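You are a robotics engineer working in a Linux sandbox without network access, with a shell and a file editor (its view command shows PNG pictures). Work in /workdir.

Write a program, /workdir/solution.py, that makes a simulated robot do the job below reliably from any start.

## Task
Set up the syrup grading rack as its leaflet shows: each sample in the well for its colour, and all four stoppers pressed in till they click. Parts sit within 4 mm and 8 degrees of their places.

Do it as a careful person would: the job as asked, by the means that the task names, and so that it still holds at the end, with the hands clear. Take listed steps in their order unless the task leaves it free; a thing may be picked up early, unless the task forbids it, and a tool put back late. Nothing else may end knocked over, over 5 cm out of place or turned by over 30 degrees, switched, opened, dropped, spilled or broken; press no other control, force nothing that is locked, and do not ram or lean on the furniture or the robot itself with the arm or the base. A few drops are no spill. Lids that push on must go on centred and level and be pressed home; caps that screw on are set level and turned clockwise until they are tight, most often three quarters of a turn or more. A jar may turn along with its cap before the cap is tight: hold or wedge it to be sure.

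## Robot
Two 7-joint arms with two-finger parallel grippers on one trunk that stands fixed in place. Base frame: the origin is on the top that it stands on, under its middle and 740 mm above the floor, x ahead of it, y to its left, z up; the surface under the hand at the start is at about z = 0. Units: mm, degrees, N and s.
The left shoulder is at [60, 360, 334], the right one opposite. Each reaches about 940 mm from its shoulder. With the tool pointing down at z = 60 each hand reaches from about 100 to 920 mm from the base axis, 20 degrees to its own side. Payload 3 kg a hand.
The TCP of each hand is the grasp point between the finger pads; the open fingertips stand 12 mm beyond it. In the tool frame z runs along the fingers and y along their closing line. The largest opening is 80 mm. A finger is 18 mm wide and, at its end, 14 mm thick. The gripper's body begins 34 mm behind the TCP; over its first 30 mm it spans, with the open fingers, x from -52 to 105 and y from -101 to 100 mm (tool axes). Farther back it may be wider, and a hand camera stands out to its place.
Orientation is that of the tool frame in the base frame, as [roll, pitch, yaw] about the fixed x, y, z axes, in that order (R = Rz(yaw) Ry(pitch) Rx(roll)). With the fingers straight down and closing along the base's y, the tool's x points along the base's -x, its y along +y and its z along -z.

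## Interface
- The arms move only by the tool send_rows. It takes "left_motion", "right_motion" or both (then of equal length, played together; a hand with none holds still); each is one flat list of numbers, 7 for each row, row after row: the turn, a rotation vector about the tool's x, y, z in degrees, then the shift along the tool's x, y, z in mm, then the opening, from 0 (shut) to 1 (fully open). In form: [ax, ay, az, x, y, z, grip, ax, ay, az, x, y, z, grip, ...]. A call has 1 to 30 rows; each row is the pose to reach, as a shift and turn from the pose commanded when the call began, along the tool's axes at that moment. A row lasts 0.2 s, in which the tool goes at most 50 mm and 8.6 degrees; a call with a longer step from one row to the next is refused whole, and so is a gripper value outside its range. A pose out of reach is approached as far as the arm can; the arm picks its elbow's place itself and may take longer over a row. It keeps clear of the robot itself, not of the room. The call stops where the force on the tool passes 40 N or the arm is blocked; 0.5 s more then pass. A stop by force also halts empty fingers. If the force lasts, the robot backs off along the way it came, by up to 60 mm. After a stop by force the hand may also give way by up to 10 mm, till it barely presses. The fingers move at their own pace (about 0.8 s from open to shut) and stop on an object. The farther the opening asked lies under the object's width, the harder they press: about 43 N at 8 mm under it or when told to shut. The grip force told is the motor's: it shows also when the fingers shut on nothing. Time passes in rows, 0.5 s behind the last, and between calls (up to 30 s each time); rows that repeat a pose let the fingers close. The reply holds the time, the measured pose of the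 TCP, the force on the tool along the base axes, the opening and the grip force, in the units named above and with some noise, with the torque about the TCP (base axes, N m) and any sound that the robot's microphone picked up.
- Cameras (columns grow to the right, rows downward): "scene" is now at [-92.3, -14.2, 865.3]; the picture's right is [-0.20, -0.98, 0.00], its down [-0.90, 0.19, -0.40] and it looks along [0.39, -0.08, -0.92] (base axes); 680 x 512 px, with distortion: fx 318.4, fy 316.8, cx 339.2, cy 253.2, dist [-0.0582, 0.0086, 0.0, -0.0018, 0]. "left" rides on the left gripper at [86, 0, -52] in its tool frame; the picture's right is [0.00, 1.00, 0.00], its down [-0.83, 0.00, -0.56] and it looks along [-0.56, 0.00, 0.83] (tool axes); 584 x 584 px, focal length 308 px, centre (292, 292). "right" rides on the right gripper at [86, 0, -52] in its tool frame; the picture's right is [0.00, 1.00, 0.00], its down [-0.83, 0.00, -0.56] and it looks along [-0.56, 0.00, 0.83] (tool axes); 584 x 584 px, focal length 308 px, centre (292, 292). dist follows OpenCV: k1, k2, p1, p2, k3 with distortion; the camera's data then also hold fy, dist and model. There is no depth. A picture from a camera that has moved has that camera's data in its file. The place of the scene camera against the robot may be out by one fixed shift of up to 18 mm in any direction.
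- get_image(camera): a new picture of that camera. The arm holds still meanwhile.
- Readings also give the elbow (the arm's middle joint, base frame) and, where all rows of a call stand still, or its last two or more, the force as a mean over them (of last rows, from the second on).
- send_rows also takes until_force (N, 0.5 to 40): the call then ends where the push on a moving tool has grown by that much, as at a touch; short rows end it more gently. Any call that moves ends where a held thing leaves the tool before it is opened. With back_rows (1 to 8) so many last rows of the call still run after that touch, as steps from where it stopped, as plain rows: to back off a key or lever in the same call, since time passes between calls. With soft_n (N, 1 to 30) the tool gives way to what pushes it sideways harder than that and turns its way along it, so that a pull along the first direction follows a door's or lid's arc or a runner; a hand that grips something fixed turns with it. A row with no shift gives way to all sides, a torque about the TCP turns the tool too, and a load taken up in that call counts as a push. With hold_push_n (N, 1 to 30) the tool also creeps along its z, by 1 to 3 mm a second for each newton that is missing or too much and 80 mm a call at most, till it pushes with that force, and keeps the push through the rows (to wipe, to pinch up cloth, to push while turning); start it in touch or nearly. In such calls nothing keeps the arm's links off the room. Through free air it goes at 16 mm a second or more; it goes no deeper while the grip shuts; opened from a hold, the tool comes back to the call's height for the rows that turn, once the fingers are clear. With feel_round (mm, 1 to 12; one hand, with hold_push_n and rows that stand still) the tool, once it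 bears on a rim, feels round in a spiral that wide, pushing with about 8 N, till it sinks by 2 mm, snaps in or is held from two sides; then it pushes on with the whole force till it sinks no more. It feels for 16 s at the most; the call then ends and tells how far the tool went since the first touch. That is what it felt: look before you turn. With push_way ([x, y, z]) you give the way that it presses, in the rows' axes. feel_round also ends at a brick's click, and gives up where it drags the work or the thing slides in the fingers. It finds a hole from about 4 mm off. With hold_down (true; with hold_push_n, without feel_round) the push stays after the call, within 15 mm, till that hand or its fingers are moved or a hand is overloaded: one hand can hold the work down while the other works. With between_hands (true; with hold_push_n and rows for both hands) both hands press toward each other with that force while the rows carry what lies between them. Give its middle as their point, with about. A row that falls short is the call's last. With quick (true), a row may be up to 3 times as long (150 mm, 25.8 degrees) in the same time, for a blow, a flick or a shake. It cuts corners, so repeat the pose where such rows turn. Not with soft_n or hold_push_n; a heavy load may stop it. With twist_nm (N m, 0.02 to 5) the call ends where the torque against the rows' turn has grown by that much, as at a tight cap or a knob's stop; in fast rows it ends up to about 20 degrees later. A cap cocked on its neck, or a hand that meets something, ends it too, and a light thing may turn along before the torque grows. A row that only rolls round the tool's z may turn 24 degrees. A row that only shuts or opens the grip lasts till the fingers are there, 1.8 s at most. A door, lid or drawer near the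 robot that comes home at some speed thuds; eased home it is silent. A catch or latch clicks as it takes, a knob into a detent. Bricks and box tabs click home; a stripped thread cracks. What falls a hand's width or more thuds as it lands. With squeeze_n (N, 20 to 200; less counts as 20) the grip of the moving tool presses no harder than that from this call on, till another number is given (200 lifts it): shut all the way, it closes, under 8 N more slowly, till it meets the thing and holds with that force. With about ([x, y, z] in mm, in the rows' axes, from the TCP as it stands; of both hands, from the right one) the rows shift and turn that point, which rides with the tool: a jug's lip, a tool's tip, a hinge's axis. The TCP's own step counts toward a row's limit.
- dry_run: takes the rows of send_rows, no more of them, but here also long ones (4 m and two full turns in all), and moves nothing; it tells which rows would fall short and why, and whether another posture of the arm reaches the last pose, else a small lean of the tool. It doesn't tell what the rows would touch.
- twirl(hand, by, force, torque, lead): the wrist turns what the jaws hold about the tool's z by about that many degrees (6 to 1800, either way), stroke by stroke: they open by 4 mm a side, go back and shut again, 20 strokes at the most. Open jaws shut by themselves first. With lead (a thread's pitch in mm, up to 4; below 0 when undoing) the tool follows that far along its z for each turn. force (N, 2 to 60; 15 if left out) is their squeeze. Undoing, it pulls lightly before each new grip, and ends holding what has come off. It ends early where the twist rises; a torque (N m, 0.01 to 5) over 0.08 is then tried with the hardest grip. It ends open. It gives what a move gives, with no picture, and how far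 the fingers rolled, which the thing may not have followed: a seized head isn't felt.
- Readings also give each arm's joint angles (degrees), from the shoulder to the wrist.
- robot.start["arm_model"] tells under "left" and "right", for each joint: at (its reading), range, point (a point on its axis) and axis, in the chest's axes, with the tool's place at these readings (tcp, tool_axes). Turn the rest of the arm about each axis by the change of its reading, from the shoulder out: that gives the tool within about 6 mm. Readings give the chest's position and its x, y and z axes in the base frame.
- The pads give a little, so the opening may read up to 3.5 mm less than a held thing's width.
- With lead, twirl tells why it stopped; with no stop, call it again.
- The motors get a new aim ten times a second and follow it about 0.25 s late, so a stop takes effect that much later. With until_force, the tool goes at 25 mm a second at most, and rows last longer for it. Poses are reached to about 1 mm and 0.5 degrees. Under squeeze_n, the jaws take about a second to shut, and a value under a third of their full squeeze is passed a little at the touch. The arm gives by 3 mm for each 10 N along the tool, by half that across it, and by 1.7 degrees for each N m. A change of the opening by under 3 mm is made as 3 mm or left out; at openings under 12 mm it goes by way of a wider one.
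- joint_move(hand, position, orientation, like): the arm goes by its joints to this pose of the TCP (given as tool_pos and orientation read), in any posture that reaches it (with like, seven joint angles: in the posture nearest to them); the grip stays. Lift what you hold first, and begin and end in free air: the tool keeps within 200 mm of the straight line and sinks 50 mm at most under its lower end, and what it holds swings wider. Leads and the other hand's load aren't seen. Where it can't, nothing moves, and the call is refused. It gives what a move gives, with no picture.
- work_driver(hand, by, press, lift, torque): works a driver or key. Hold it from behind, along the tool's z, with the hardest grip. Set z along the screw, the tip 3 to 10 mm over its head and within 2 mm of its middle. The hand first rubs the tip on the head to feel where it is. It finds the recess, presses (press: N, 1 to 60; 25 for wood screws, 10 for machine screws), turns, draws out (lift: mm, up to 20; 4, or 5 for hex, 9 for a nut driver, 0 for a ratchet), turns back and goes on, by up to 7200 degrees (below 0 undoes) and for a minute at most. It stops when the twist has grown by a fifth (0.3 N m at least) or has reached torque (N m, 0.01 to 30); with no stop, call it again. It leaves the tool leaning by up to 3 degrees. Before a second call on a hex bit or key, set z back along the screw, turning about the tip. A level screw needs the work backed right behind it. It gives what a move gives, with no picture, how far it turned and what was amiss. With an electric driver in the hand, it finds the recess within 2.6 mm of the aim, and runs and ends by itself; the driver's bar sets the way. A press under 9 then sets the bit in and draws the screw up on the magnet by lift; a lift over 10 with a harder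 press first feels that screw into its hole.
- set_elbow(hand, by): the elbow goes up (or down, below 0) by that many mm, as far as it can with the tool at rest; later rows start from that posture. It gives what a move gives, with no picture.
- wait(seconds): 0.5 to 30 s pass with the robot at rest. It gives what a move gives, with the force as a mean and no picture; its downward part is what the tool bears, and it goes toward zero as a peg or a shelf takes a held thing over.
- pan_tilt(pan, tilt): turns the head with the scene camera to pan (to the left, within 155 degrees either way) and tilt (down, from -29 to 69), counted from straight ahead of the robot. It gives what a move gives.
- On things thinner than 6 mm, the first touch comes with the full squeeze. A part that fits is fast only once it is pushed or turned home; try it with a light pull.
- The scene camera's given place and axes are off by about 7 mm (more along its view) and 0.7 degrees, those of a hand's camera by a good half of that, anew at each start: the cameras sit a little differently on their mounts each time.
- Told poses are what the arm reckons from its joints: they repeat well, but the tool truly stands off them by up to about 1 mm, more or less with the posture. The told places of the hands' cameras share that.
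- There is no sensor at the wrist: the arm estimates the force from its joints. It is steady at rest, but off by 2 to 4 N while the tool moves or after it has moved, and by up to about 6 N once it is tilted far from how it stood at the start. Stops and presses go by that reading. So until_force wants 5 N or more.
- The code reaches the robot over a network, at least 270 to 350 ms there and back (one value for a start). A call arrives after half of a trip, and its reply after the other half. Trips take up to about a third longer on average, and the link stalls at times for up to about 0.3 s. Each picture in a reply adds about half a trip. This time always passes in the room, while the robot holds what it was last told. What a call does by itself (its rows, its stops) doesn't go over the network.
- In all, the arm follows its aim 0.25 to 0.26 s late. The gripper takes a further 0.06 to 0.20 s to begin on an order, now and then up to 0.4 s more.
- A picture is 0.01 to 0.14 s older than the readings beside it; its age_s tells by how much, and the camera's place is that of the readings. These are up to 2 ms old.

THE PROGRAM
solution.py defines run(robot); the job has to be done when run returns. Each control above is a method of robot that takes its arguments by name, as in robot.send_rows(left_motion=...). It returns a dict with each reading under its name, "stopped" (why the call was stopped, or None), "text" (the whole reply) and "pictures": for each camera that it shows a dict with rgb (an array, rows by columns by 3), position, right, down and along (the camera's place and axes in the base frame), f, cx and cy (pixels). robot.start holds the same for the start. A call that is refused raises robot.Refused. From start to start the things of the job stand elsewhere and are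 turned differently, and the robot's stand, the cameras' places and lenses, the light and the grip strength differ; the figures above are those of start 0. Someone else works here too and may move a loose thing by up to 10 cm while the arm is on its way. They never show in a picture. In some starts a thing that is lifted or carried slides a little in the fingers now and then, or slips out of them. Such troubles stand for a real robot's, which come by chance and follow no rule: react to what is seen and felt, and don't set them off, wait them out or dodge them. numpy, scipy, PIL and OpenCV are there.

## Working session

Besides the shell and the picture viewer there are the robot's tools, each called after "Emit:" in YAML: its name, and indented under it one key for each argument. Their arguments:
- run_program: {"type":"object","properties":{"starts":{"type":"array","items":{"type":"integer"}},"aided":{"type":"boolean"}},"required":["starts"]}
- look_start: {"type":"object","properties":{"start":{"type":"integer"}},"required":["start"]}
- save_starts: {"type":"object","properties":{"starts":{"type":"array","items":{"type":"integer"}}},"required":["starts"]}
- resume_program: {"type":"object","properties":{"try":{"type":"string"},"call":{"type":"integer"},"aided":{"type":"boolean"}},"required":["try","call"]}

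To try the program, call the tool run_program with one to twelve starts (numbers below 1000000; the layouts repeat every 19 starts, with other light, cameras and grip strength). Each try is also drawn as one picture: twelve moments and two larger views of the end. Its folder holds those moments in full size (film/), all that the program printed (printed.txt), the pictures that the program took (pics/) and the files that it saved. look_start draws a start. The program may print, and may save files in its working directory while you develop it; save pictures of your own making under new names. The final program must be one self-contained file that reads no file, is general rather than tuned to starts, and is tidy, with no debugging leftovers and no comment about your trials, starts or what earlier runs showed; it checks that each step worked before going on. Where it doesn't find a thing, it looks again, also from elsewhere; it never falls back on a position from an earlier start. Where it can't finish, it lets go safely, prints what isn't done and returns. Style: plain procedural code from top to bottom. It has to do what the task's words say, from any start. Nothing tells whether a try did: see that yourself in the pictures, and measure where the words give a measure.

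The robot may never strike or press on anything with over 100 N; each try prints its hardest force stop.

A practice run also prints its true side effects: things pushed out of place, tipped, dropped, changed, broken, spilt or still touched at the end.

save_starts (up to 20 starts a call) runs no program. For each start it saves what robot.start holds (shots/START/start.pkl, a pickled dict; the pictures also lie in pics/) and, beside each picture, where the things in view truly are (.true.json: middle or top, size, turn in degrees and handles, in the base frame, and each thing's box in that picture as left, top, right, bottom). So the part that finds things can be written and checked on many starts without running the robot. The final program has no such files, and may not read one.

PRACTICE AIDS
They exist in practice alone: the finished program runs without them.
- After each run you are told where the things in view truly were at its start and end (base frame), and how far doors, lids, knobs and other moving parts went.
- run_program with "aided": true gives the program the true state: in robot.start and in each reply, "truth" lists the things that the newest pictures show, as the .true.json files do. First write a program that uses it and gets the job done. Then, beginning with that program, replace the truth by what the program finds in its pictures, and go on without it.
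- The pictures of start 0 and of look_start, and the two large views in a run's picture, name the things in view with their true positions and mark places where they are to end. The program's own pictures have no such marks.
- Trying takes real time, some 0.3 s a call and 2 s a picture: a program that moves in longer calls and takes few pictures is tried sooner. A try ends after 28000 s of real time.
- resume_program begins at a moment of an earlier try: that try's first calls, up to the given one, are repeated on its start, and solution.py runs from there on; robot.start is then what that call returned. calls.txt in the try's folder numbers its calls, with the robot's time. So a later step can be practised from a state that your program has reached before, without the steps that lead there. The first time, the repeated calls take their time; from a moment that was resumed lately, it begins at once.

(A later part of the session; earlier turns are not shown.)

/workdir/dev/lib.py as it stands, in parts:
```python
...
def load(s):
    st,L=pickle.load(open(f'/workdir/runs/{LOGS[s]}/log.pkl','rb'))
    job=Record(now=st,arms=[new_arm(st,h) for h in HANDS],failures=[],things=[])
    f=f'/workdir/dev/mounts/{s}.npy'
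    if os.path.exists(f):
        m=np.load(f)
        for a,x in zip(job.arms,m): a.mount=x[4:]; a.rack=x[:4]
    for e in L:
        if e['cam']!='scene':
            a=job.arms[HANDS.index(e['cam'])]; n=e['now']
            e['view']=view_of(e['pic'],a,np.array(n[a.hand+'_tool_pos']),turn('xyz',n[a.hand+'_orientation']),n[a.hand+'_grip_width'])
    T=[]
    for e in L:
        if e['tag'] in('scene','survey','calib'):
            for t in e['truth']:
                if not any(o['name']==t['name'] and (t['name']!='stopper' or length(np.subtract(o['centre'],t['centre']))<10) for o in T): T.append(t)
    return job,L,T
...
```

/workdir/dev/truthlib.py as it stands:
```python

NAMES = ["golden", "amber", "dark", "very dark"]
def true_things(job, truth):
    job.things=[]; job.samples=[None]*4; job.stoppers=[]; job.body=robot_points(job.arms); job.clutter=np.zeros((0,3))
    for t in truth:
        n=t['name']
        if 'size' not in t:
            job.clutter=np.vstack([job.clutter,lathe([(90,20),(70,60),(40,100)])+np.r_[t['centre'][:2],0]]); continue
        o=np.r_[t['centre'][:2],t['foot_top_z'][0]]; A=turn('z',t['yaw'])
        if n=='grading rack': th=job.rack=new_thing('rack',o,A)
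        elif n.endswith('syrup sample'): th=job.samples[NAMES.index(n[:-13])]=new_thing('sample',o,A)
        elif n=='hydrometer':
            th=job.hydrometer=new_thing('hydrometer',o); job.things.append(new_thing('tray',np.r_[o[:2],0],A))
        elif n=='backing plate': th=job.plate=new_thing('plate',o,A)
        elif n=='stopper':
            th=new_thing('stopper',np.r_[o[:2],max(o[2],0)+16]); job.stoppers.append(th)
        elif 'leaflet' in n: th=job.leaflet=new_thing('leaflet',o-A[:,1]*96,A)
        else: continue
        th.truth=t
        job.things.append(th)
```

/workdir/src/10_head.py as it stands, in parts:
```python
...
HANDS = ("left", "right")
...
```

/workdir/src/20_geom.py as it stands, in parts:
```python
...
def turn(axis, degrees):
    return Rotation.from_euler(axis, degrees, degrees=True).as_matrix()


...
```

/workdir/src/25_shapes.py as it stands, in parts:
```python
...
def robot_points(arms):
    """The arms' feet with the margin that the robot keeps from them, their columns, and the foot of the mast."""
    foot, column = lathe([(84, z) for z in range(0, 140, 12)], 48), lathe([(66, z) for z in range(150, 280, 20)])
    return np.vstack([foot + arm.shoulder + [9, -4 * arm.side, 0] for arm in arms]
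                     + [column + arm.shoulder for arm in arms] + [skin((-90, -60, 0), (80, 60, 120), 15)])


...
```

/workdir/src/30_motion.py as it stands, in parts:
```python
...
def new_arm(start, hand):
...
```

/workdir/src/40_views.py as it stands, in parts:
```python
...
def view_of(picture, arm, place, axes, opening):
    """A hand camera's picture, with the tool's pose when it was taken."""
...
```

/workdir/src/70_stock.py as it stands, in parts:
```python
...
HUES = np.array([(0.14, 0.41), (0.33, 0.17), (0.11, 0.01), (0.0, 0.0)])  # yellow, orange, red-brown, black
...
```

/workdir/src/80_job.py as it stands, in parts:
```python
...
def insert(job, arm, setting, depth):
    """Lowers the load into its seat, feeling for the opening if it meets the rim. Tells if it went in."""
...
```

```bash
cd /workdir && cut -c1-260 runs/016_start21/out.txt | grep -v '^ *[0-9.]* *look [0-9]*$' | tail -n 110
```

```text
 429.7   look_at_load stop3 [273.6 108.4 129.2] t0 s0.74 err[-0.4  0.4  1.2] t1 stoppe
 429.7   fit_rack rack0 [325.1 144.    0. ] t0 s0.64 err[ 0.1 -0.   0. ] t0 gradin
 429.7   setting_near [ 275.4  107.8  103.3 -193.5   -9. ]
 435.3   lower [ 275.4  107.4  105.8 -193.5   -8.8] F[1.5, -1.5, 0.7] w21.5 stopped in row 14 (left hand): F
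 438.1   lower [ 275.2  108.1  102.9 -193.5   -9.1] F[0.9, -0.7, 1.9] w21.8 heard: snap stopped in row 10 (left hand): F
 440.9   check_seat True stop3 [273.7 108.2  95.5] t0 s0.74 H err[-0.3  0.2 -0.5] t0 stoppe
 440.9   plan_for hydr0 [ 333.  -150.1    6.1] t0 s0.57 err[-0.5  0.3 -0.4] t0 hydrom right coarse in_rack c14 g[ 333.  -150.1  116.1   45.     0. ] o25.4 a0 s[239.4  71.  126.   46.5   0. ]
 459.7   relocate hydr0 [ 333.1 -150.1    6.6] t0 s0.57 err[-0.2 -0.4  0.1] t0 hydrom
 459.7 prepare right fine in_rack c14 g[ 333.1 -150.1  116.6   45.     0. ] o25.4 a0 s[239.8  71.4 126.   46.5   0.3]
 468.8 take [ 333.3 -150.5  151.1   44.9   -0.1] F[0.6, -1.4, -1.2] w7.0 
 473.5   look_at_load hydr0 [238.9  70.9  64.9] t0 s0.57 err[ 0.9 -0.1  1.4] t0 hydrom
 473.5   fit_rack rack0 [325.6 143.7   0. ] t0 s0.82 err[ 0.6 -0.3  0. ] t0 gradin
 473.5   setting_near [240.4  71.  126.   46.6   0.3]
 480.9   lower [240.1  71.7 126.3  46.7   0.3] F[1.3, -1.2, 0.7] w7.0 stopped in row 22 (right hand): F
 485.3   check_seat True hydr0 [239.4  69.6  21.3] t2 s0.57 R err[-2.4 -2.   4.8] t0 hydrom
 485.3   SETBACK in put_in_rack the hydrometer isn't home
 485.3 PRINT the hydrometer: the hydrometer isn't home
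 517.8   fit_rack rack0 [325.  144.1   0. ] t0 s0.80 err[0.  0.1 0. ] t0 gradin
 517.8   check_seat True samp0 [388.4 229.5  16. ] t0 s0.70 H err[-0.6  0.5 -0.5] t0 golden
 517.8   check_seat True samp3 [273.9 108.2  16. ] t0 s0.67 H err[-0.1  0.2 -0.5] t0 very d
 517.8   check_seat True samp2 [312.3 147.8  16. ] t0 s0.66 H err[-0.7 -0.2 -0.5] t0 dark s
 517.8   check_seat True samp1 [349.7 188.   16. ] t0 s0.61 H err[-0.3  0.  -0.5] t0 amber 
 517.8   check_seat True hydr0 [239.   69.2  16. ] t0 s0.57 H err[-1.  -0.8 -0.5] t0 hydrom
 517.8   check_seat True stop3 [273.8 108.2  95.5] t0 s0.74 H err[-0.2  0.2 -0.5] t0 stoppe
 517.8   check_seat True stop2 [312.3 147.9  95.5] t0 s0.63 H err[-0.7 -0.1 -0.5] t0 stoppe
 517.8   check_seat True stop0 [388.3 229.4  95.5] t0 s0.60 H err[-0.7  0.4 -0.5] t0 stoppe
 517.8   check_seat True stop1 [349.6 188.1  95.5] t0 s0.50 H err[-0.4  0.1 -0.5] t0 stoppe
 517.8 take_stock True
          rack0 [325.  144.1   0. ] t0 s0.00 err[0.  0.1 0. ] t0 gradin
          leaf0 [486.2 129.5   0. ] t0 s0.60 err[ 1.1 -0.3  0. ] t0 syrup 
          plat0 [ 397.7 -149.5    6.8] t0 s0.83 err[-0.5  0.5  0.8] t0 backin
          tray0 [ 333.  -150.1    0. ] t0 s0.00 err[-0.  -0.1  0. ] t0 stoppe
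          bare [array([ 354., -405.,    0.]), array([ 306., -420.,    0.]), array([ 402., -390.,    0.])] clutter 591
 517.8   plan_for plat0 [ 397.7 -149.5    6.8] t0 s0.83 err[-0.5  0.5  0.8] t0 backin right coarse in_rack c16 g[ 397.7 -149.5   82.8   90.1    0. ] o22.0 a0 s[360.1 141.9  92.   46.6  -0. ]
 535.4   relocate plat0 [ 398.3 -149.5    6.1] t0 s0.83 err[-0.   0.5  0.1] t0 backin
 535.4 prepare right fine in_rack c16 g[ 398.3 -149.5   82.1   90.2    0. ] o22.0 a0 s[360.1 141.9  92.   46.6   0. ]
 544.5 take [ 398.8 -149.6  117.    90.1    0. ] F[-0.1, -2.1, -0.6] w4.1 
 549.4   look_at_load plat0 [358.2 142.1  64.7] t0 s0.83 err[ 1.1  1.1 -0.3] t0 backin
 549.4   fit_rack rack0 [324.9 143.6   0. ] t0 s0.37 err[-0.1 -0.4  0. ] t0 gradin
 549.4   setting_near [360.  142.   92.   47.6   0. ]
 554.6   lower [360.7 142.7 115.8  47.3  -0.2] F[0.4, -2.0, 0.8] w4.1 stopped in row 11 (right hand): F
 573.6   push_down [361.  143.1  91.5  45.8  -0.3] F[-0.7, -6.2, 7.4] w4.1 the right tool went since the first touch: [0.1, 1.1, -0.5]
 580.2   check_seat True plat0 [359.9 142.1  42.7] t1 s0.83 R err[ 0.2 -0.8 26.7] t4 backin
 580.2   SETBACK in put_in_rack the plate isn't home
 580.2 PRINT the backing plate: the plate isn't home
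 613.7   fit_rack rack0 [324.9 144.2   0. ] t0 s0.68 err[-0.1  0.2  0. ] t0 gradin
 613.7   check_seat True samp0 [388.3 229.4  16. ] t0 s0.70 H err[-0.7  0.4 -0.5] t0 golden
 613.7   check_seat True samp3 [274.  108.2  16. ] t0 s0.67 H err[ 0.   0.2 -0.5] t0 very d
 613.7   check_seat True samp2 [312.4 147.6  16. ] t0 s0.66 H err[-0.6 -0.4 -0.5] t0 dark s
 613.7   check_seat True samp1 [349.9 187.8  16. ] t0 s0.61 H err[-0.1 -0.2 -0.5] t0 amber 
 613.7   check_seat True hydr0 [239.1  69.3  16. ] t0 s0.57 H err[-0.9 -0.7 -0.5] t0 hydrom
 613.7   check_seat True stop3 [273.7 108.4  95.5] t0 s0.74 H err[-0.3  0.4 -0.5] t0 stoppe
 613.7   check_seat True stop2 [312.4 147.8  95.5] t0 s0.63 H err[-0.6 -0.2 -0.5] t0 stoppe
 613.7   check_seat True stop0 [388.4 229.4  95.5] t0 s0.60 H err[-0.6  0.4 -0.5] t0 stoppe
 613.7   check_seat True stop1 [349.9 187.9  95.5] t0 s0.50 H err[-0.1 -0.1 -0.5] t0 stoppe
 613.7   check_seat True plat0 [359.4 143.4  42.4] t1 s0.83 R err[ 0.1 -0.4 26.4] t4 backin
 613.7 take_stock True
          rack0 [324.9 144.2   0. ] t0 s0.00 err[-0.1  0.2  0. ] t0 gradin
          plat0 [359.4 143.4  42.4] t1 s0.83 R err[ 0.1 -0.4 26.4] t4 backin
          leaf0 [486.3 129.5   0. ] t0 s0.58 err[ 1.2 -0.2  0. ] t0 syrup 
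          tray0 [ 333.  -150.1    0. ] t0 s0.00 err[-0.  -0.1  0. ] t0 stoppe
          bare [array([ 375., -405.,    0.]), array([ 312., -420.,    0.]), array([ 252., -399.,    0.])] clutter 629
 613.7   plan_for plat0 [359.4 143.4  42.4] t1 s0.83 R err[ 0.1 -0.4 26.4] t4 backin right coarse in_rack c19 g[359.4 143.4 118.4  46.8   0. ] o22.0 a0 s[360.9 142.9  92.   46.6   1. ]
 629.3   relocate plat0 [359.  144.6  48.6] t1 s0.83 R err[-0.8  1.3 32.6] t4 backin
 629.3 prepare right fine in_rack c18 g[359.  144.6 124.6  47.3   0. ] o22.0 a0 s[360.9 142.9  92.   46.6   0.9]
 637.9 take [359.5 144.6 159.7  46.9  -0.3] F[0.8, -0.7, 0.2] w0.0 
 639.1     SETBACK in look_at_load the plate slipped out of the fingers
 639.1 PRINT the backing plate: the plate slipped out of the fingers
 671.3   fit_rack rack0 [324.9 144.2   0. ] t0 s0.69 err[-0.1  0.2  0. ] t0 gradin
 671.3   check_seat True samp0 [388.3 229.5  16. ] t0 s0.70 H err[-0.7  0.5 -0.5] t0 golden
 671.3   check_seat True samp3 [274.1 108.2  16. ] t0 s0.67 H err[ 0.1  0.2 -0.5] t0 very d
 671.3   check_seat True samp2 [312.3 147.9  16. ] t0 s0.66 H err[-0.7 -0.1 -0.5] t0 dark s
 671.3   check_seat True samp1 [349.8 188.   16. ] t0 s0.61 H err[-0.2 -0.  -0.5] t0 amber 
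 671.3   check_seat True hydr0 [239.2  69.4  16. ] t0 s0.57 H err[-0.8 -0.6 -0.5] t0 hydrom
 671.3   check_seat True stop3 [273.7 108.3  95.5] t0 s0.74 H err[-0.3  0.3 -0.5] t0 stoppe
 671.3   check_seat True stop2 [312.4 147.9  95.5] t0 s0.63 H err[-0.6 -0.1 -0.5] t0 stoppe
 671.3   check_seat True stop0 [388.4 229.4  95.5] t0 s0.60 H err[-0.6  0.4 -0.5] t0 stoppe
 671.3   check_seat True stop1 [349.9 188.   95.5] t0 s0.50 H err[-0.1 -0.  -0.5] t0 stoppe
 671.3 take_stock True
          rack0 [324.9 144.2   0. ] t0 s0.00 err[-0.1  0.2  0. ] t0 gradin
          leaf0 [486.3 129.9   0. ] t0 s0.58 err[1.2 0.1 0. ] t0 syrup 
          plat0 [362.5 140.   14.1] t4 s0.55 err[ 1.  -0.6 -2.1] t4 backin
          tray0 [ 333.  -150.1    0. ] t0 s0.00 err[-0.  -0.1  0. ] t0 stoppe
          bare [array([ 369., -405.,    0.]), array([ 303., -420.,    0.]), array([ 417., -390.,    0.])] clutter 616
 671.3   plan_for plat0 [362.5 140.   14.1] t4 s0.55 err[ 1.  -0.6 -2.1] t4 backin right coarse in_rack c20 g[362.5 140.   90.1  46.7   0. ] o22.0 a0 s[359.9 142.   92.   46.6  -0.1]
 688.3   relocate plat0 [361.9 140.8  15.6] t4 s0.55 err[ 0.6  0.  -0.5] t4 backin
 688.3 prepare right fine in_rack c20 g[361.9 140.8  91.6  46.8   0. ] o22.0 a0 s[359.9 142.   92.   46.6  -0.1]
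 697.0 take [361.6 140.4 126.7  47.1   0.2] F[1.1, -1.2, -1.9] w4.1 
 698.4   look_at_load plat0 [359.5 141.8  64.1] t4 s0.55 err[-1.8  2.2 -0. ] t0 backin
 698.4   fit_rack rack0 [325.6 143.6   0. ] t0 s0.64 err[ 0.6 -0.4  0. ] t0 gradin
 698.4   setting_near [360.6 141.4  92.   46.8  -0.1]
 705.8   lower [361.4 142.1  92.   46.7  -0.1] F[0.1, -1.6, 1.1] w4.1 stopped in row 22 (right hand): F
 711.9   check_seat True plat0 [361.  141.4  16. ] t0 s0.55 H err[ 1.  -0.6  0. ] t0 backin
 743.7   fit_rack rack0 [324.9 144.2   0. ] t0 s0.71 err[-0.1  0.2  0. ] t0 gradin
 743.7   check_seat True samp0 [388.2 229.5  16. ] t0 s0.70 H err[-0.8  0.5 -0.5] t0 golden
 743.7   check_seat True samp3 [274.  108.3  16. ] t0 s0.67 H err[-0.   0.3 -0.5] t0 very d
 743.7   check_seat True samp2 [312.3 147.7  16. ] t0 s0.66 H err[-0.7 -0.3 -0.5] t0 dark s
 743.7   check_seat True samp1 [349.8 187.9  16. ] t0 s0.61 H err[-0.2 -0.1 -0.5] t0 amber 
 743.7   check_seat True hydr0 [239.   69.5  16. ] t0 s0.57 H err[-1.  -0.5 -0.5] t0 hydrom
 743.7   check_seat True stop3 [273.7 108.4  95.5] t0 s0.74 H err[-0.3  0.4 -0.5] t0 stoppe
 743.7   check_seat True stop2 [312.4 147.8  95.5] t0 s0.63 H err[-0.6 -0.2 -0.5] t0 stoppe
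 743.7   check_seat True stop0 [388.3 229.3  95.5] t0 s0.60 H err[-0.7  0.3 -0.5] t0 stoppe
 743.7   check_seat True stop1 [349.8 188.   95.5] t0 s0.50 H err[-0.2 -0.  -0.5] t0 stoppe
 743.7   check_seat True plat0 [360.  141.7  16. ] t0 s0.55 H err[-0.  -0.3  0. ] t0 backin
 743.7 take_stock True
          rack0 [324.9 144.2   0. ] t0 s0.00 err[-0.1  0.2  0. ] t0 gradin
          leaf0 [486.3 129.5   0. ] t0 s0.58 err[ 1.2 -0.3  0. ] t0 syrup 
          tray0 [ 333.  -150.1    0. ] t0 s0.00 err[-0.  -0.1  0. ] t0 stoppe
          bare [array([ 390., -405.,    0.]), array([ 336., -414.,    0.]), array([ 255., -402.,    0.])] clutter 620
 743.7 PRINT the rack is set up
```

View /workdir/runs/016_start22/film.png

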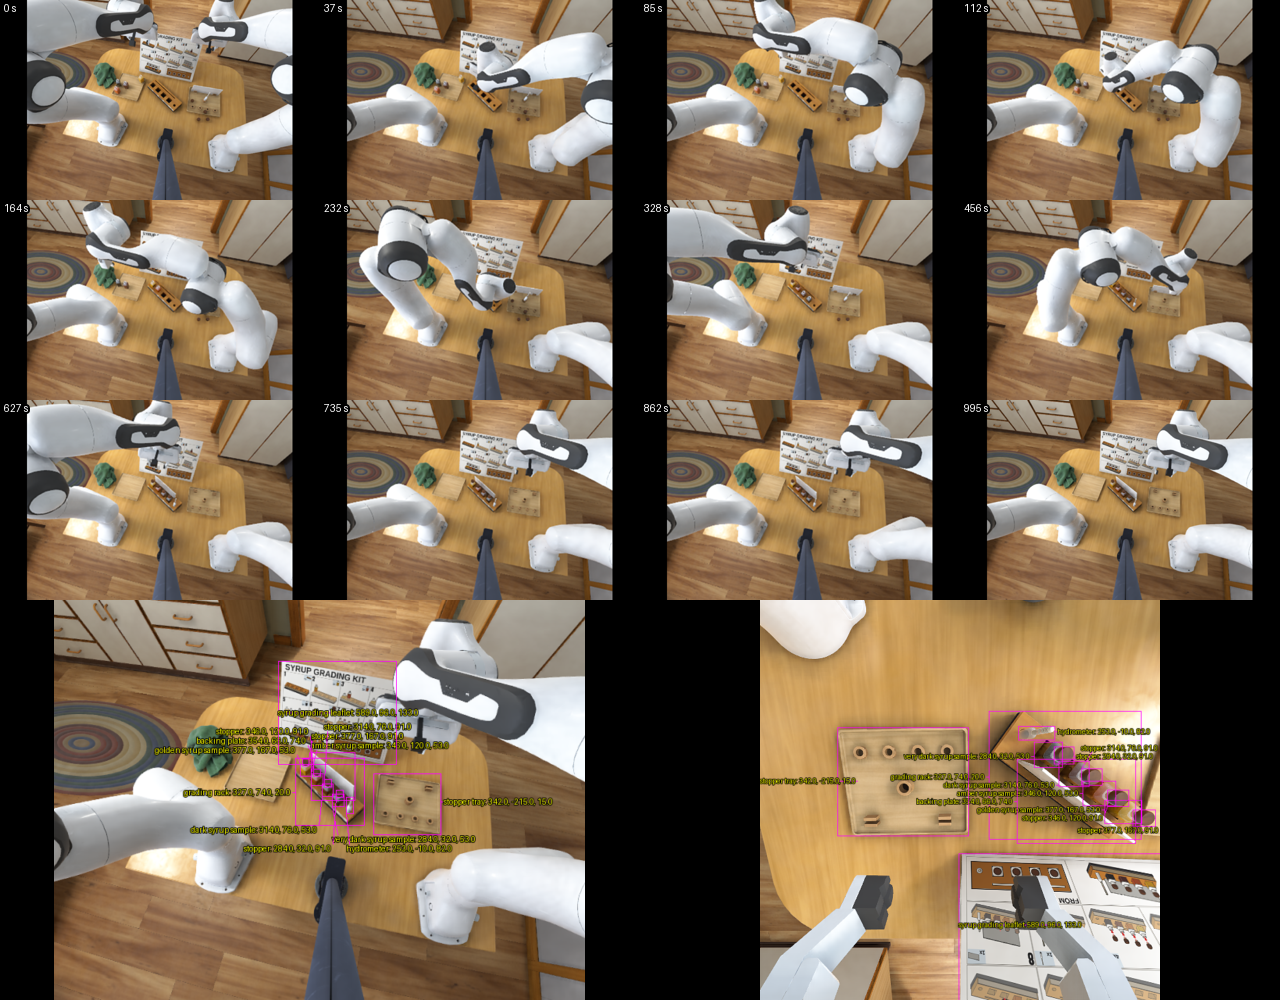

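```bash
cd /workdir && cut -c1-230 runs/016_start22/out.txt | grep -v 'check_seat True s\|check_seat True h\|bare \[\|tray0\|leaf0\|   rack0' | awk '/plan_for plat/{f=1} f' | awk '/look [0-9]+$/{printf "%s ", $3; next} {print}' | head -90
```

```text
 441.8   plan_for plat0 [ 411.1 -213.1    7.1] t3 s0.82 err[1.  0.9 1.1] t2 backin left coarse in_rack c16 g[ 411.1 -213.1   83.1  -88.6    0. ] o22.0 a0 s[ 362.3   76.8   92.  -125.     0. ]
50 51  454.7   relocate plat0 [ 410.3 -213.1    6.3] t2 s0.82 err[0.5 0.8 0.2] t2 backin
 454.7 prepare left fine in_rack c16 g[ 410.3 -213.1   82.3  -88.7    0. ] o22.0 a0 s[ 362.3   76.8   92.  -125.     0. ]
 463.0 take [ 410.1 -213.2  117.7  -88.8   -0.3] F[-2.3, 0.0, -2.9] w4.0 
52  467.9   look_at_load plat0 [362.5  76.6  63.6] t2 s0.82 err[-1.2  1.6 -0.4] t0 backin
 467.9   fit_rack rack0 [327.5  74.1   0. ] t0 s0.61 err[0.5 0.1 0. ] t0 gradin
 467.9   setting_near [ 362.5   77.    92.  -125.     0. ]
 474.7   lower [ 362.9   77.3   92.3 -125.2    0.2] F[-1.1, 1.0, 1.6] w4.0 stopped in row 22 (left hand): F
53  480.6   check_seat True plat0 [362.6  77.1  16. ] t0 s0.82 H err[ 1.6 -0.9  0. ] t2 backin
54 55 56 57 58 59 60 61  512.5   fit_rack rack0 [327.3  73.7   0. ] t0 s0.50 err[ 0.3 -0.3  0. ] t0 gradin
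 512.5   check_seat True plat0 [362.2  78.   12.4] t1 s0.82 R err[ 0.9 -0.6 -3.6] t2 backin
 512.5 take_stock True
          plat0 [362.2  78.   12.4] t1 s0.82 R err[ 0.9 -0.6 -3.6] t2 backin
 512.5   plan_for plat0 [362.2  78.   12.4] t1 s0.82 R err[ 0.9 -0.6 -3.6] t2 backin right coarse in_rack c24 g[362.2  78.   88.4  55.    0. ] o22.0 a0 s[362.9  77.7  92.   55.2   0.8]
62 63  524.2   relocate plat0 [363.4  77.3  16.4] t2 s0.82 R err[ 0.6 -0.2  0.4] t2 backin
 524.2 prepare right fine in_rack c22 g[363.1  77.   92.9  55.   -3. ] o22.0 a0 s[362.6  77.3  92.5  55.2  -2.2]
 532.3 take [363.2  76.8 128.1  55.   -2.9] F[0.0, 0.7, -1.1] w4.0 
64  533.5   look_at_load plat0 [361.7  76.5  64.4] t2 s0.82 err[-1.6  1.5  0.4] t1 backin
 533.5   fit_rack rack0 [327.4  73.2   0. ] t0 s0.26 err[ 0.4 -0.8  0. ] t0 gradin
 533.5   SETBACK in put_in_rack the rack isn't where it was
 533.5 PRINT the backing plate: the rack isn't where it was
 541.4     lower [363.9  77.5  93.4  55.   -3.2] F[-0.3, -0.1, -0.8] w4.0 stopped in row 18 (right hand): F
65 66 67 68 69 70 71 72  574.2   fit_rack rack0 [327.6  73.6   0. ] t0 s0.58 err[ 0.6 -0.4  0. ] t0 gradin
 574.2 take_stock True
          plat0 [370.2  78.   16.8] t3 s0.53 err[5.  2.5 0.7] t0 backin
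 574.2   plan_for plat0 [370.2  78.   16.8] t3 s0.53 err[5.  2.5 0.7] t0 backin right coarse in_rack c22 g[370.2  78.   92.8  54.9   0. ] o22.0 a0 s[362.5  76.6  92.   55.2  -0. ]
73 74  590.5   relocate plat0 [372.3  80.   16.8] t4 s0.53 err[7.  4.7 0.7] t0 backin
 590.5 prepare right fine in_rack c24 g[372.3  80.   92.8  55.1   0. ] o13.0 a0 s[362.5  76.6  92.   55.2  -0. ]
 595.4   SETBACK in take the fingers didn't get hold of the plate
 595.4 PRINT the backing plate: the fingers didn't get hold of the plate
75 76 77 78 79 80 81 82  627.3   fit_rack rack0 [327.3  73.9   0. ] t0 s0.56 err[ 0.3 -0.1  0. ] t0 gradin
 627.3 take_stock True
          plat0 [369.4  76.9  16.7] t3 s0.51 err[4.3 1.3 0.7] t0 backin
 627.3   plan_for plat0 [369.4  76.9  16.7] t3 s0.51 err[4.3 1.3 0.7] t0 backin right coarse in_rack c23 g[369.4  76.9  92.7 235.    0. ] o22.0 a0 s[362.3  76.9  92.  235.2   0. ]
83 84  645.8   relocate plat0 [365.9  76.1  15.8] t2 s0.51 err[ 1.9 -0.2 -0.2] t0 backin
 645.8 prepare right fine in_rack c23 g[365.9  76.1  91.8 234.9   0. ] o22.0 a0 s[362.3  76.9  92.  235.2   0. ]
 654.3 take [367.4  75.3 126.8 235.   -0.2] F[-1.0, 0.2, -1.7] w4.0 
85  655.5   look_at_load plat0 [362.4  77.2  64.5] t1 s0.51 err[-0.6  0.8 -0.5] t0 backin
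 655.5   fit_rack rack0 [328.2  73.9   0. ] t0 s0.65 err[ 1.2 -0.1  0. ] t0 gradin
 655.5   setting_near [363.2  76.9  92.  235.1   0. ]
 662.4   lower [362.8  77.   91.6 235.   -0.2] F[-1.2, 0.0, 5.4] w4.0 
86  668.8   check_seat False plat0 [362.   77.2  40. ] t2 s0.51 R err[ 3.4 -0.7 24. ] t4 backin
 668.8   SETBACK in put_in_rack the plate isn't home
 668.8 PRINT the backing plate: the plate isn't home
87 88 89 90 91 92 93 94  706.1   fit_rack rack0 [327.6  73.7   0. ] t0 s0.48 err[ 0.6 -0.3  0. ] t0 gradin
 706.1   check_seat True plat0 [361.7  77.6  16. ] t0 s0.51 H err[ 1.7 -0.4  0. ] t4 backin
 706.1 take_stock True
95 96 97 98 99 100 101 102  735.4   fit_rack rack0 [327.3  73.7   0. ] t0 s0.46 err[ 0.3 -0.3  0. ] t0 gradin
 735.4   check_seat True plat0 [361.   77.6  42. ] t0 s0.51 R err[ 0.9 -0.6 26. ] t4 backin
 735.4 take_stock True
          plat0 [361.   77.6  42. ] t0 s0.51 R err[ 0.9 -0.6 26. ] t4 backin
 735.4   plan_for plat0 [361.   77.6  42. ] t0 s0.51 R err[ 0.9 -0.6 26. ] t4 backin right coarse in_rack c20 g[361.   77.6 118.  235.    0. ] o22.0 a0 s[362.5  77.   92.  235.2  -0.2]
103 104  750.7   relocate plat0 [361.3  77.9  42.2] t1 s0.51 R err[ 0.7  0.1 26.2] t4 backin
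 750.7 prepare right fine in_rack c20 g[361.3  77.9 118.2 234.9   0. ] o22.0 a0 s[362.5  77.   92.  235.2  -0.2]
 757.8   SETBACK in take the right arm didn't get to [361.  78. 153. 235.   0.] (stopped in row 2 (right hand): the held thing left the tool; the commanded pose is now the measured one)
 757.8 PRINT the backing plate: the right arm didn't get to [361.  78. 153. 235.   0.] (stopped in row 2 (right hand): the held thing left the tool; the commanded pose is now the measured one)
105 106 107 108 109 110 111 112  794.6   fit_rack rack0 [327.3  73.8  -0. ] t0 s0.50 err[ 0.3 -0.2 -0. ] t0 gradin
 794.6 take_stock True
          plat0 [372.1  80.5  15.7] t3 s0.47 err[ 8.   5.  -0.4] t0 backin
 794.6   plan_for plat0 [372.1  80.5  15.7] t3 s0.47 err[ 8.   5.  -0.4] t0 backin right coarse in_rack c26 g[372.1  80.5  91.7 234.8   0. ] o13.0 a0 s[362.3  76.9  92.  235.2   0. ]
113 114  812.3   relocate plat0 [370.5  82.   16.2] t2 s0.47 err[7.2 5.9 0.2] t0 backin
 812.3 prepare right fine in_rack c29 g[370.5  82.  104.2 234.8   0. ] o22.0 a0 s[362.3  76.8 104.  235.2   0. ]
 820.2 take [371.7  81.  138.8 234.9   0.1] F[0.0, 1.1, -1.2] w3.5 
115  821.5   look_at_load plat0 [362.4  77.9  64.2] t2 s0.47 err[4.9 8.8 1.2] t0 backin
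 821.5   fit_rack rack0 [328.2  73.8  -0. ] t0 s0.80 err[ 1.2 -0.2 -0. ] t0 gradin
 821.5   setting_near [363.2  76.8 104.  235.1   0. ]
 826.5   lower [363.   77.1 126.7 234.8  -0.7] F[0.2, 1.2, -0.5] w3.5 stopped in row 12 (right hand): F
 830.4   push_down [364.   78.4 116.2 234.9  -5.7] F[-1.0, -0.3, 3.9] w3.5 the right tool went since the first touch: [0.8, 1.4, -10.7] stopped in row 3 (right hand): it sank and bears again, or is held from two sides; the command
 832.0   lower [364.3  78.8 116.2 234.9  -5.6] F[-0.7, -0.4, 0.5] w3.5 stopped in row 4 (right hand): F
 836.0   push_down [365.7  81.5 115.9 234.9  -5.2] F[1.7, 2.4, 8.9] w3.5 
116  842.1   check_seat True plat0 [363.2  76.9  30.2] t8 s0.47 R err[ 9.5 13.   1.7] t7 backin
 842.1   SETBACK in put_in_rack the plate isn't home
 842.1 PRINT the backing plate: the plate isn't home
117 118 119 120 121 122 123 124  878.7   fit_rack rack0 [327.5  73.7  -0. ] t0 s0.50 err[ 0.5 -0.3 -0. ] t0 gradin
 878.7   check_seat True plat0 [361.4  75.   28.5] t7 s0.47 R err[ 7.7 10.7  0.1] t7 backin
 878.7 take_stock True
          plat0 [361.4  75.   28.5] t7 s0.47 R err[ 7.7 10.7  0.1] t7 backin
 878.7   plan_for plat0 [361.4  75.   28.5] t7 s0.47 R err[ 7.7 10.7  0.1] t7 backin right coarse in_rack c30 g[362.3  76.2 106.2 235.  -12. ] o22.0 a0 s[357.6  69.8  93.2 235.2  -4.7]
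125 126  895.5   relocate plat0 [363.6  74.5  27. ] t7 s0.47 R err[ 9.4 10.6 -1.4] t7 backin
 895.5 prepare right fine in_rack c29 g[364.1  75.3 115.8 234.9  -6. ] o22.0 a0 s[356.5  68.3 104.3 235.2   1.3]
 904.0 take [364.   75.  151.8 234.8  -6. ] F[-0.7, 0.1, -1.0] w3.5 
127  905.5   look_at_load plat0 [361.9  77.   63.5] t1 s0.47 err[ 7.5 11.2 -0.5] t1 backin
 905.5   fit_rack rack0 [327.9  74.   -0. ] t0 s0.74 err[ 0.9 -0.  -0. ] t0 gradin
 905.5   setting_near [357.   68.4 104.3 235.1   1.3]
 910.3   lower [357.4  68.6 126.2 235.3   1.1] F[-1.6, 1.3, -0.6] w3.5 stopped in row 13 (right hand): F
 915.4   push_down [357.5  71.6 115.3 235.1  -4.6] F[-0.3, 0.7, -0.8] w3.5 the right tool went since the first touch: [-0.2, 2.3, -9.6] stopped in row 3 (right hand): it sank and bears again, or is held from two sides; the command
 916.9   lower [358.4  71.3 115.3 235.   -4.6] F[-0.3, -0.3, 2.0] w3.5 stopped in row 4 (right hand): F
 921.0   push_down [359.2  73.7 115.1 235.   -4.2] F[0.5, 0.2, 10.9] w3.5 
128  927.1   check_seat True plat0 [362.1  76.7  27.7] t8 s0.47 R err[11.7 16.1 -1.8] t8 backin
 927.1   SETBACK in put_in_rack the plate isn't home
```

```bash
cd /workdir && cut -c1-200 runs/016_start21/out.txt | grep -v '^ *[0-9.]* *look [0-9]*$' | head -n 75
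```

```text
  51.8   calibrate [325.  143.8   0.  226.8] [ 1.5  1.4 -0.9 -0.   0.1 -0.4]
  75.0   calibrate [325.3 143.8   0.  226.6] [ 3.3  0.8  6.8 -0.2 -0.1 -0.5]
  75.0   fit_rack rack0 [325.1 144.    0. ] t0 s0.80 err[ 0.1 -0.   0. ] t0 gradin
  75.0 take_stock True
          rack0 [325.1 144.    0. ] t0 s0.00 err[ 0.1 -0.   0. ] t0 gradin
          leaf0 [486.3 129.2   0. ] t0 s0.61 err[ 1.2 -0.7 -0. ] t0 syrup 
          plat0 [ 397.9 -149.2    6.5] t0 s0.82 err[-0.3  0.8  0.5] t0 backin
          samp0 [400.  341.9   6.1] t0 s0.70 err[-0.  -0.1 -0.4] t0 golden
          samp3 [333.  338.    5.8] t0 s0.67 err[-0.  -0.  -0.7] t0 very d
          samp2 [402.1 407.    5.7] t0 s0.66 err[ 0.1  0.  -0.8] t0 dark s
          samp1 [282.9 415.1   5.3] t0 s0.61 err[-0.1  0.1 -1.2] t0 amber 
          hydr0 [ 333.  -150.1    6.1] t0 s0.57 err[-0.5  0.3 -0.4] t0 hydrom
          stop0 [ 127.8 -220.8   16.9] t0 s0.74 err[-0.2  0.2 -0.1] t0 stoppe
          stop0 [ 166.1 -113.7   16.7] t0 s0.63 err[-0.9  0.3 -0.3] t0 stoppe
          stop0 [300.6 -17.6  16.9] t0 s0.60 err[-0.4  0.4 -0.1] t0 stoppe
          stop0 [ 266.8 -203.9   22.9] t0 s0.50 err[-0.2  0.1 -0.1] t0 stoppe
          tray0 [ 333.  -150.1    0. ] t0 s0.00 err[-0.  -0.1  0. ] t0 stoppe
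          bare [array([ 360., -405.,    0.]), array([ 294., -426.,    0.]), array([ 408., -426.,    0.])] clutter 592
  75.0   plan_for samp0 [400.  341.9   6.1] t0 s0.70 err[-0.  -0.1 -0.4] t0 golden right coarse in_rack c22 g[400.  341.9  53.1  59.1   0. ] o48.0 a0 s[388.5 228.5  63.   46.6  -0. ]
 105.7   relocate samp0 [399.9 341.4   5.8] t0 s0.70 err[-0.1 -0.6 -0.7] t0 golden
 105.7 prepare right fine in_rack c22 g[399.9 341.4  52.8  58.8   0. ] o48.0 a0 s[388.5 228.5  63.   46.6   0. ]
 115.3 take [400.1 341.4  87.4  59.1  -0. ] F[0.8, -0.5, -1.9] w30.0 
 119.2   look_at_load samp0 [388.4 228.7  63.6] t0 s0.70 err[ 0.3 -0.4  0.1] t1 golden
 119.2   fit_rack rack0 [325.5 143.    0. ] t0 s0.81 err[ 0.5 -1.   0. ] t0 gradin
 119.2   setting_near [388.7 227.7  63.   46.7   0. ]
 126.7   lower [388.8 228.2  63.4  46.7   0.2] F[0.1, -2.0, 5.5] w30.0 
 132.2   check_seat True samp0 [388.8 228.5  16. ] t0 s0.70 H err[-0.2 -0.5 -0.5] t0 golden
 132.2   plan_for samp1 [282.9 415.1   5.3] t0 s0.61 err[-0.1  0.1 -1.2] t0 amber  right coarse in_rack c26 g[282.9 413.7  54.   90.8 -12. ] o48.0 a0 s[350.1 186.6  64.7  46.7 -12. ]
 146.4   relocate samp1 [283.5 415.    5.5] t0 s0.61 err[ 0.5  0.  -1. ] t0 amber 
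 146.4 prepare right fine in_rack c25 g[283.5 413.6  53.9  90.6  -9. ] o48.0 a0 s[350.1 186.6  64.3  46.7  -9. ]
 156.4 take [283.8 413.1  87.9  90.7  -9.1] F[0.8, -2.2, -2.0] w30.0 
 160.9   look_at_load samp1 [350.6 188.4  64.9] t0 s0.61 err[ 0.5 -0.7  0.4] t0 amber 
 160.9   fit_rack rack0 [325.3 143.    0. ] t0 s0.79 err[ 0.3 -1.   0. ] t0 gradin
 160.9   setting_near [349.9 186.6  64.3  46.8  -9. ]
 168.1   lower [350.  186.9  64.2  46.6  -8.7] F[0.6, -1.2, 4.2] w30.0 
 172.8   check_seat True samp1 [350.2 187.6  16. ] t0 s0.61 H err[ 0.2 -0.4 -0.5] t0 amber 
 172.8   plan_for samp2 [402.1 407.    5.7] t0 s0.66 err[ 0.1  0.  -0.8] t0 dark s left coarse in_rack c29 g[401.2 408.2  54.4 128.4  12. ] o48.0 a0 s[314.2 148.6  64.7  46.8  12. ]
 193.6   relocate samp2 [401.3 407.    5.2] t0 s0.66 err[-0.7  0.  -1.3] t0 dark s
 193.6 prepare left fine in_rack c29 g[400.4 408.2  53.5 127.1   9. ] o48.0 a0 s[314.1 148.6  64.3  46.8   9. ]
 202.9 take [400.2 407.8  88.2 127.3   9.1] F[1.2, -0.3, -1.6] w30.0 
 209.3   look_at_load samp2 [314.3 147.2  63.2] t0 s0.66 err[ 0.1  0.2 -0.3] t0 dark s
 209.3   fit_rack rack0 [325.3 143.9   0. ] t0 s0.81 err[ 0.3 -0.1  0. ] t0 gradin
 209.3   setting_near [314.1 149.5  64.3  46.6   9. ]
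 216.3   lower [314.6 149.8  64.5  46.6   9.1] F[0.3, -1.1, -0.2] w30.0 stopped in row 22 (left hand): F
 220.9   check_seat True samp2 [313.  148.5  16. ] t0 s0.66 H err[ 0.   0.5 -0.5] t0 dark s
 220.9   plan_for samp3 [333.  338.    5.8] t0 s0.67 err[-0.  -0.  -0.7] t0 very d right coarse in_rack c17 g[333.  338.   52.8 100.8   0. ] o48.0 a0 s[275.4 108.5  63.   46.6  -0. ]
 241.5   relocate samp3 [333.4 338.4   5.2] t0 s0.67 err[ 0.4  0.4 -1.3] t0 very d
 241.5 prepare right fine in_rack c17 g[333.4 338.4  52.2 101.3   0. ] o48.0 a0 s[275.4 108.5  63.   46.6  -0. ]
 251.5 take [333.5 338.1  86.9 101.4   0.1] F[1.2, -0.9, -1.8] w30.0 
 256.3   look_at_load samp3 [275.6 108.2  64.1] t0 s0.67 err[ 0.6  0.2 -0.4] t0 very d
 256.3   fit_rack rack0 [325.5 143.4   0. ] t0 s0.79 err[ 0.5 -0.6  0. ] t0 gradin
 256.3   setting_near [275.6 108.   63.   46.7  -0. ]
 263.5   lower [276.5 109.2  62.1  46.7   0. ] F[2.4, -0.4, 1.1] w30.0 stopped in row 22 (right hand): F
 267.9   check_seat True samp3 [274.5 107.4  16. ] t0 s0.67 H err[-0.5 -0.6 -0.5] t0 very d
 267.9   plan_for stop0 [300.6 -17.6  16.9] t0 s0.60 err[-0.4  0.4 -0.1] t0 stoppe right coarse in_rack c27 g[300.6 -16.1  25.1  90.   12. ] o41.0 a0 s[389.1 230.4 103.7  76.7  12. ]
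 285.0   relocate stop0 [301.  -18.3  17.1] t0 s0.60 err[-0.  -0.3  0.1] t0 stoppe
 285.0 prepare right fine in_rack c26 g[301.  -16.9  25.   90.    9. ] o41.0 a0 s[389.1 230.3 103.3  76.7   9. ]
 294.2 take [300.7 -16.5  59.5  90.3   9.1] F[2.2, -0.6, 1.2] w21.5 
 298.6   look_at_load stop0 [390.1 228.4 129.6] t0 s0.60 err[ 0.1 -0.6  1.6] t0 stoppe
 298.6   fit_rack rack0 [326.3 143.6   0. ] t0 s0.71 err[ 1.3 -0.4  0. ] t0 gradin
 298.6   setting_near [389.6 230.8 103.3  77.    9. ]
 304.1   lower [389.5 230.5 106.4  76.7   8.8] F[0.2, -0.5, 2.9] w21.5 stopped in row 14 (right hand): F
 307.5   lower [389.8 231.8 102.2  76.7   9.1] F[-2.7, -6.0, 20.2] w21.5 heard: snap
 310.9   check_seat True stop0 [388.6 228.6  95.5] t0 s0.60 H err[-0.4 -0.4 -0.5] t0 stoppe
 310.9   plan_for stop1 [ 266.8 -203.9   22.9] t0 s0.50 err[-0.2  0.1 -0.1] t0 stoppe left coarse in_rack c31 g[ 266.8 -203.9   29.4 -105.     0. ] o41.0 a0 s[ 351.   188.3  102.  -103.     0. ]
 330.8   relocate stop1 [ 267.  -204.4   22.9] t0 s0.50 err[-0.  -0.4 -0.1] t0 stoppe
 330.8 prepare left fine in_rack c31 g[ 267.2 -203.5   30.3 -105.    -6. ] o41.0 a0 s[ 351.9  188.6  102.9 -163.    -6. ]
 340.6 take [ 267.8 -203.6   65.2 -104.9   -5.9] F[1.2, -0.2, -0.4] w21.5 
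 345.9   look_at_load stop1 [352.1 188.4 130. ] t0 s0.50 err[-0.9 -0.6 -0. ] t0 stoppe
 345.9   fit_rack rack0 [324.7 143.7   0. ] t0 s0.82 err[-0.3 -0.3  0. ] t0 gradin
 345.9   setting_near [ 350.5  188.6  102.9 -163.4   -6. ]
 351.6   lower [ 350.9  187.9  104.7 -163.6   -6. ] F[0.3, -1.3, 1.2] w21.5 stopped in row 14 (left hand): F
 354.5   lower [ 350.6  188.1  102.5 -163.6   -5.8] F[1.1, -0.9, 0.3] w21.5 heard: snap stopped in row 10 (left hand): F
 357.4   check_seat True stop1 [350.2 187.5  95.5] t0 s0.50 H err[ 0.2 -0.5 -0.5] t0 stoppe
 357.4   plan_for stop2 [ 166.1 -113.7   16.7] t0 s0.63 err[-0.9  0.3 -0.3] t0 stoppe left coarse in_rack c24 g[ 166.1 -113.7   23.2 -225.     0. ] o41.0 a0 s[ 312.4  148.4  102.  -223.4    0. ]
```

```bash
cd /workdir && cat dev/sheet.py && cat > dev/run_lib.py <<'EOF'
from lib import *
def load_run(name):
    st,L=pickle.load(open(f'/workdir/runs/{name}/log.pkl','rb'))
    arms=[new_arm(st,h) for h in HANDS]
    job=Record(now=st,arms=arms,failures=[],things=[],body=robot_points(arms),hues=HUES.copy(),clutter=np.zeros((0,3)),bare=[],doubted=[],clicked=False)
    for a,m in zip(job.arms,pickle.load(open(f'/workdir/runs/{name}/mounts.pkl','rb'))): a.mount=m
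    for e in L:
        a=job.arms[HANDS.index(e['cam'])]; n=e['now']
        e['view']=view_of(e['pic'],a,np.array(n[a.hand+'_tool_pos']),turn('xyz',n[a.hand+'_orientation']),n[a.hand+'_grip_width'])
    return job,L
def raw(e,size=584):
    im=np.asarray(e['pic']['rgb']).copy()
    return cv2.resize(im,(size,size),interpolation=cv2.INTER_AREA)
EOF
cat > /tmp/a.py <<'EOF'
import sys; sys.path.insert(0,'/workdir/dev')
from run_lib import *
job,L=load_run('016_start22')
ims=[raw(L[i],400) for i in (50,51,52,53,57,61,73,74,86)]
im=np.vstack([np.hstack(ims[i:i+3]) for i in (0,3,6)])
cv2.imwrite('/tmp/s.png',im[...,::-1])
EOF
python3 /tmp/a.py
```

```text
import sys,glob,numpy as np
from PIL import Image, ImageDraw
def sheet(ims,out,cols=3,size=584,labels=None):
    rows=(len(ims)+cols-1)//cols
    W=Image.new('RGB',(cols*size,rows*size))
    for i,im in enumerate(ims):
        if not isinstance(im,Image.Image): im=Image.fromarray(np.asarray(im).astype(np.uint8))
        s=size/max(im.size)
        im=im.resize((int(im.size[0]*s),int(im.size[1]*s)),Image.LANCZOS if s<1.01 else Image.BICUBIC)
        if labels: ImageDraw.Draw(im).text((4,4),str(labels[i]),fill=(0,0,255))
        W.paste(im,((i%cols)*size,(i//cols)*size))
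    W.save(out)
```

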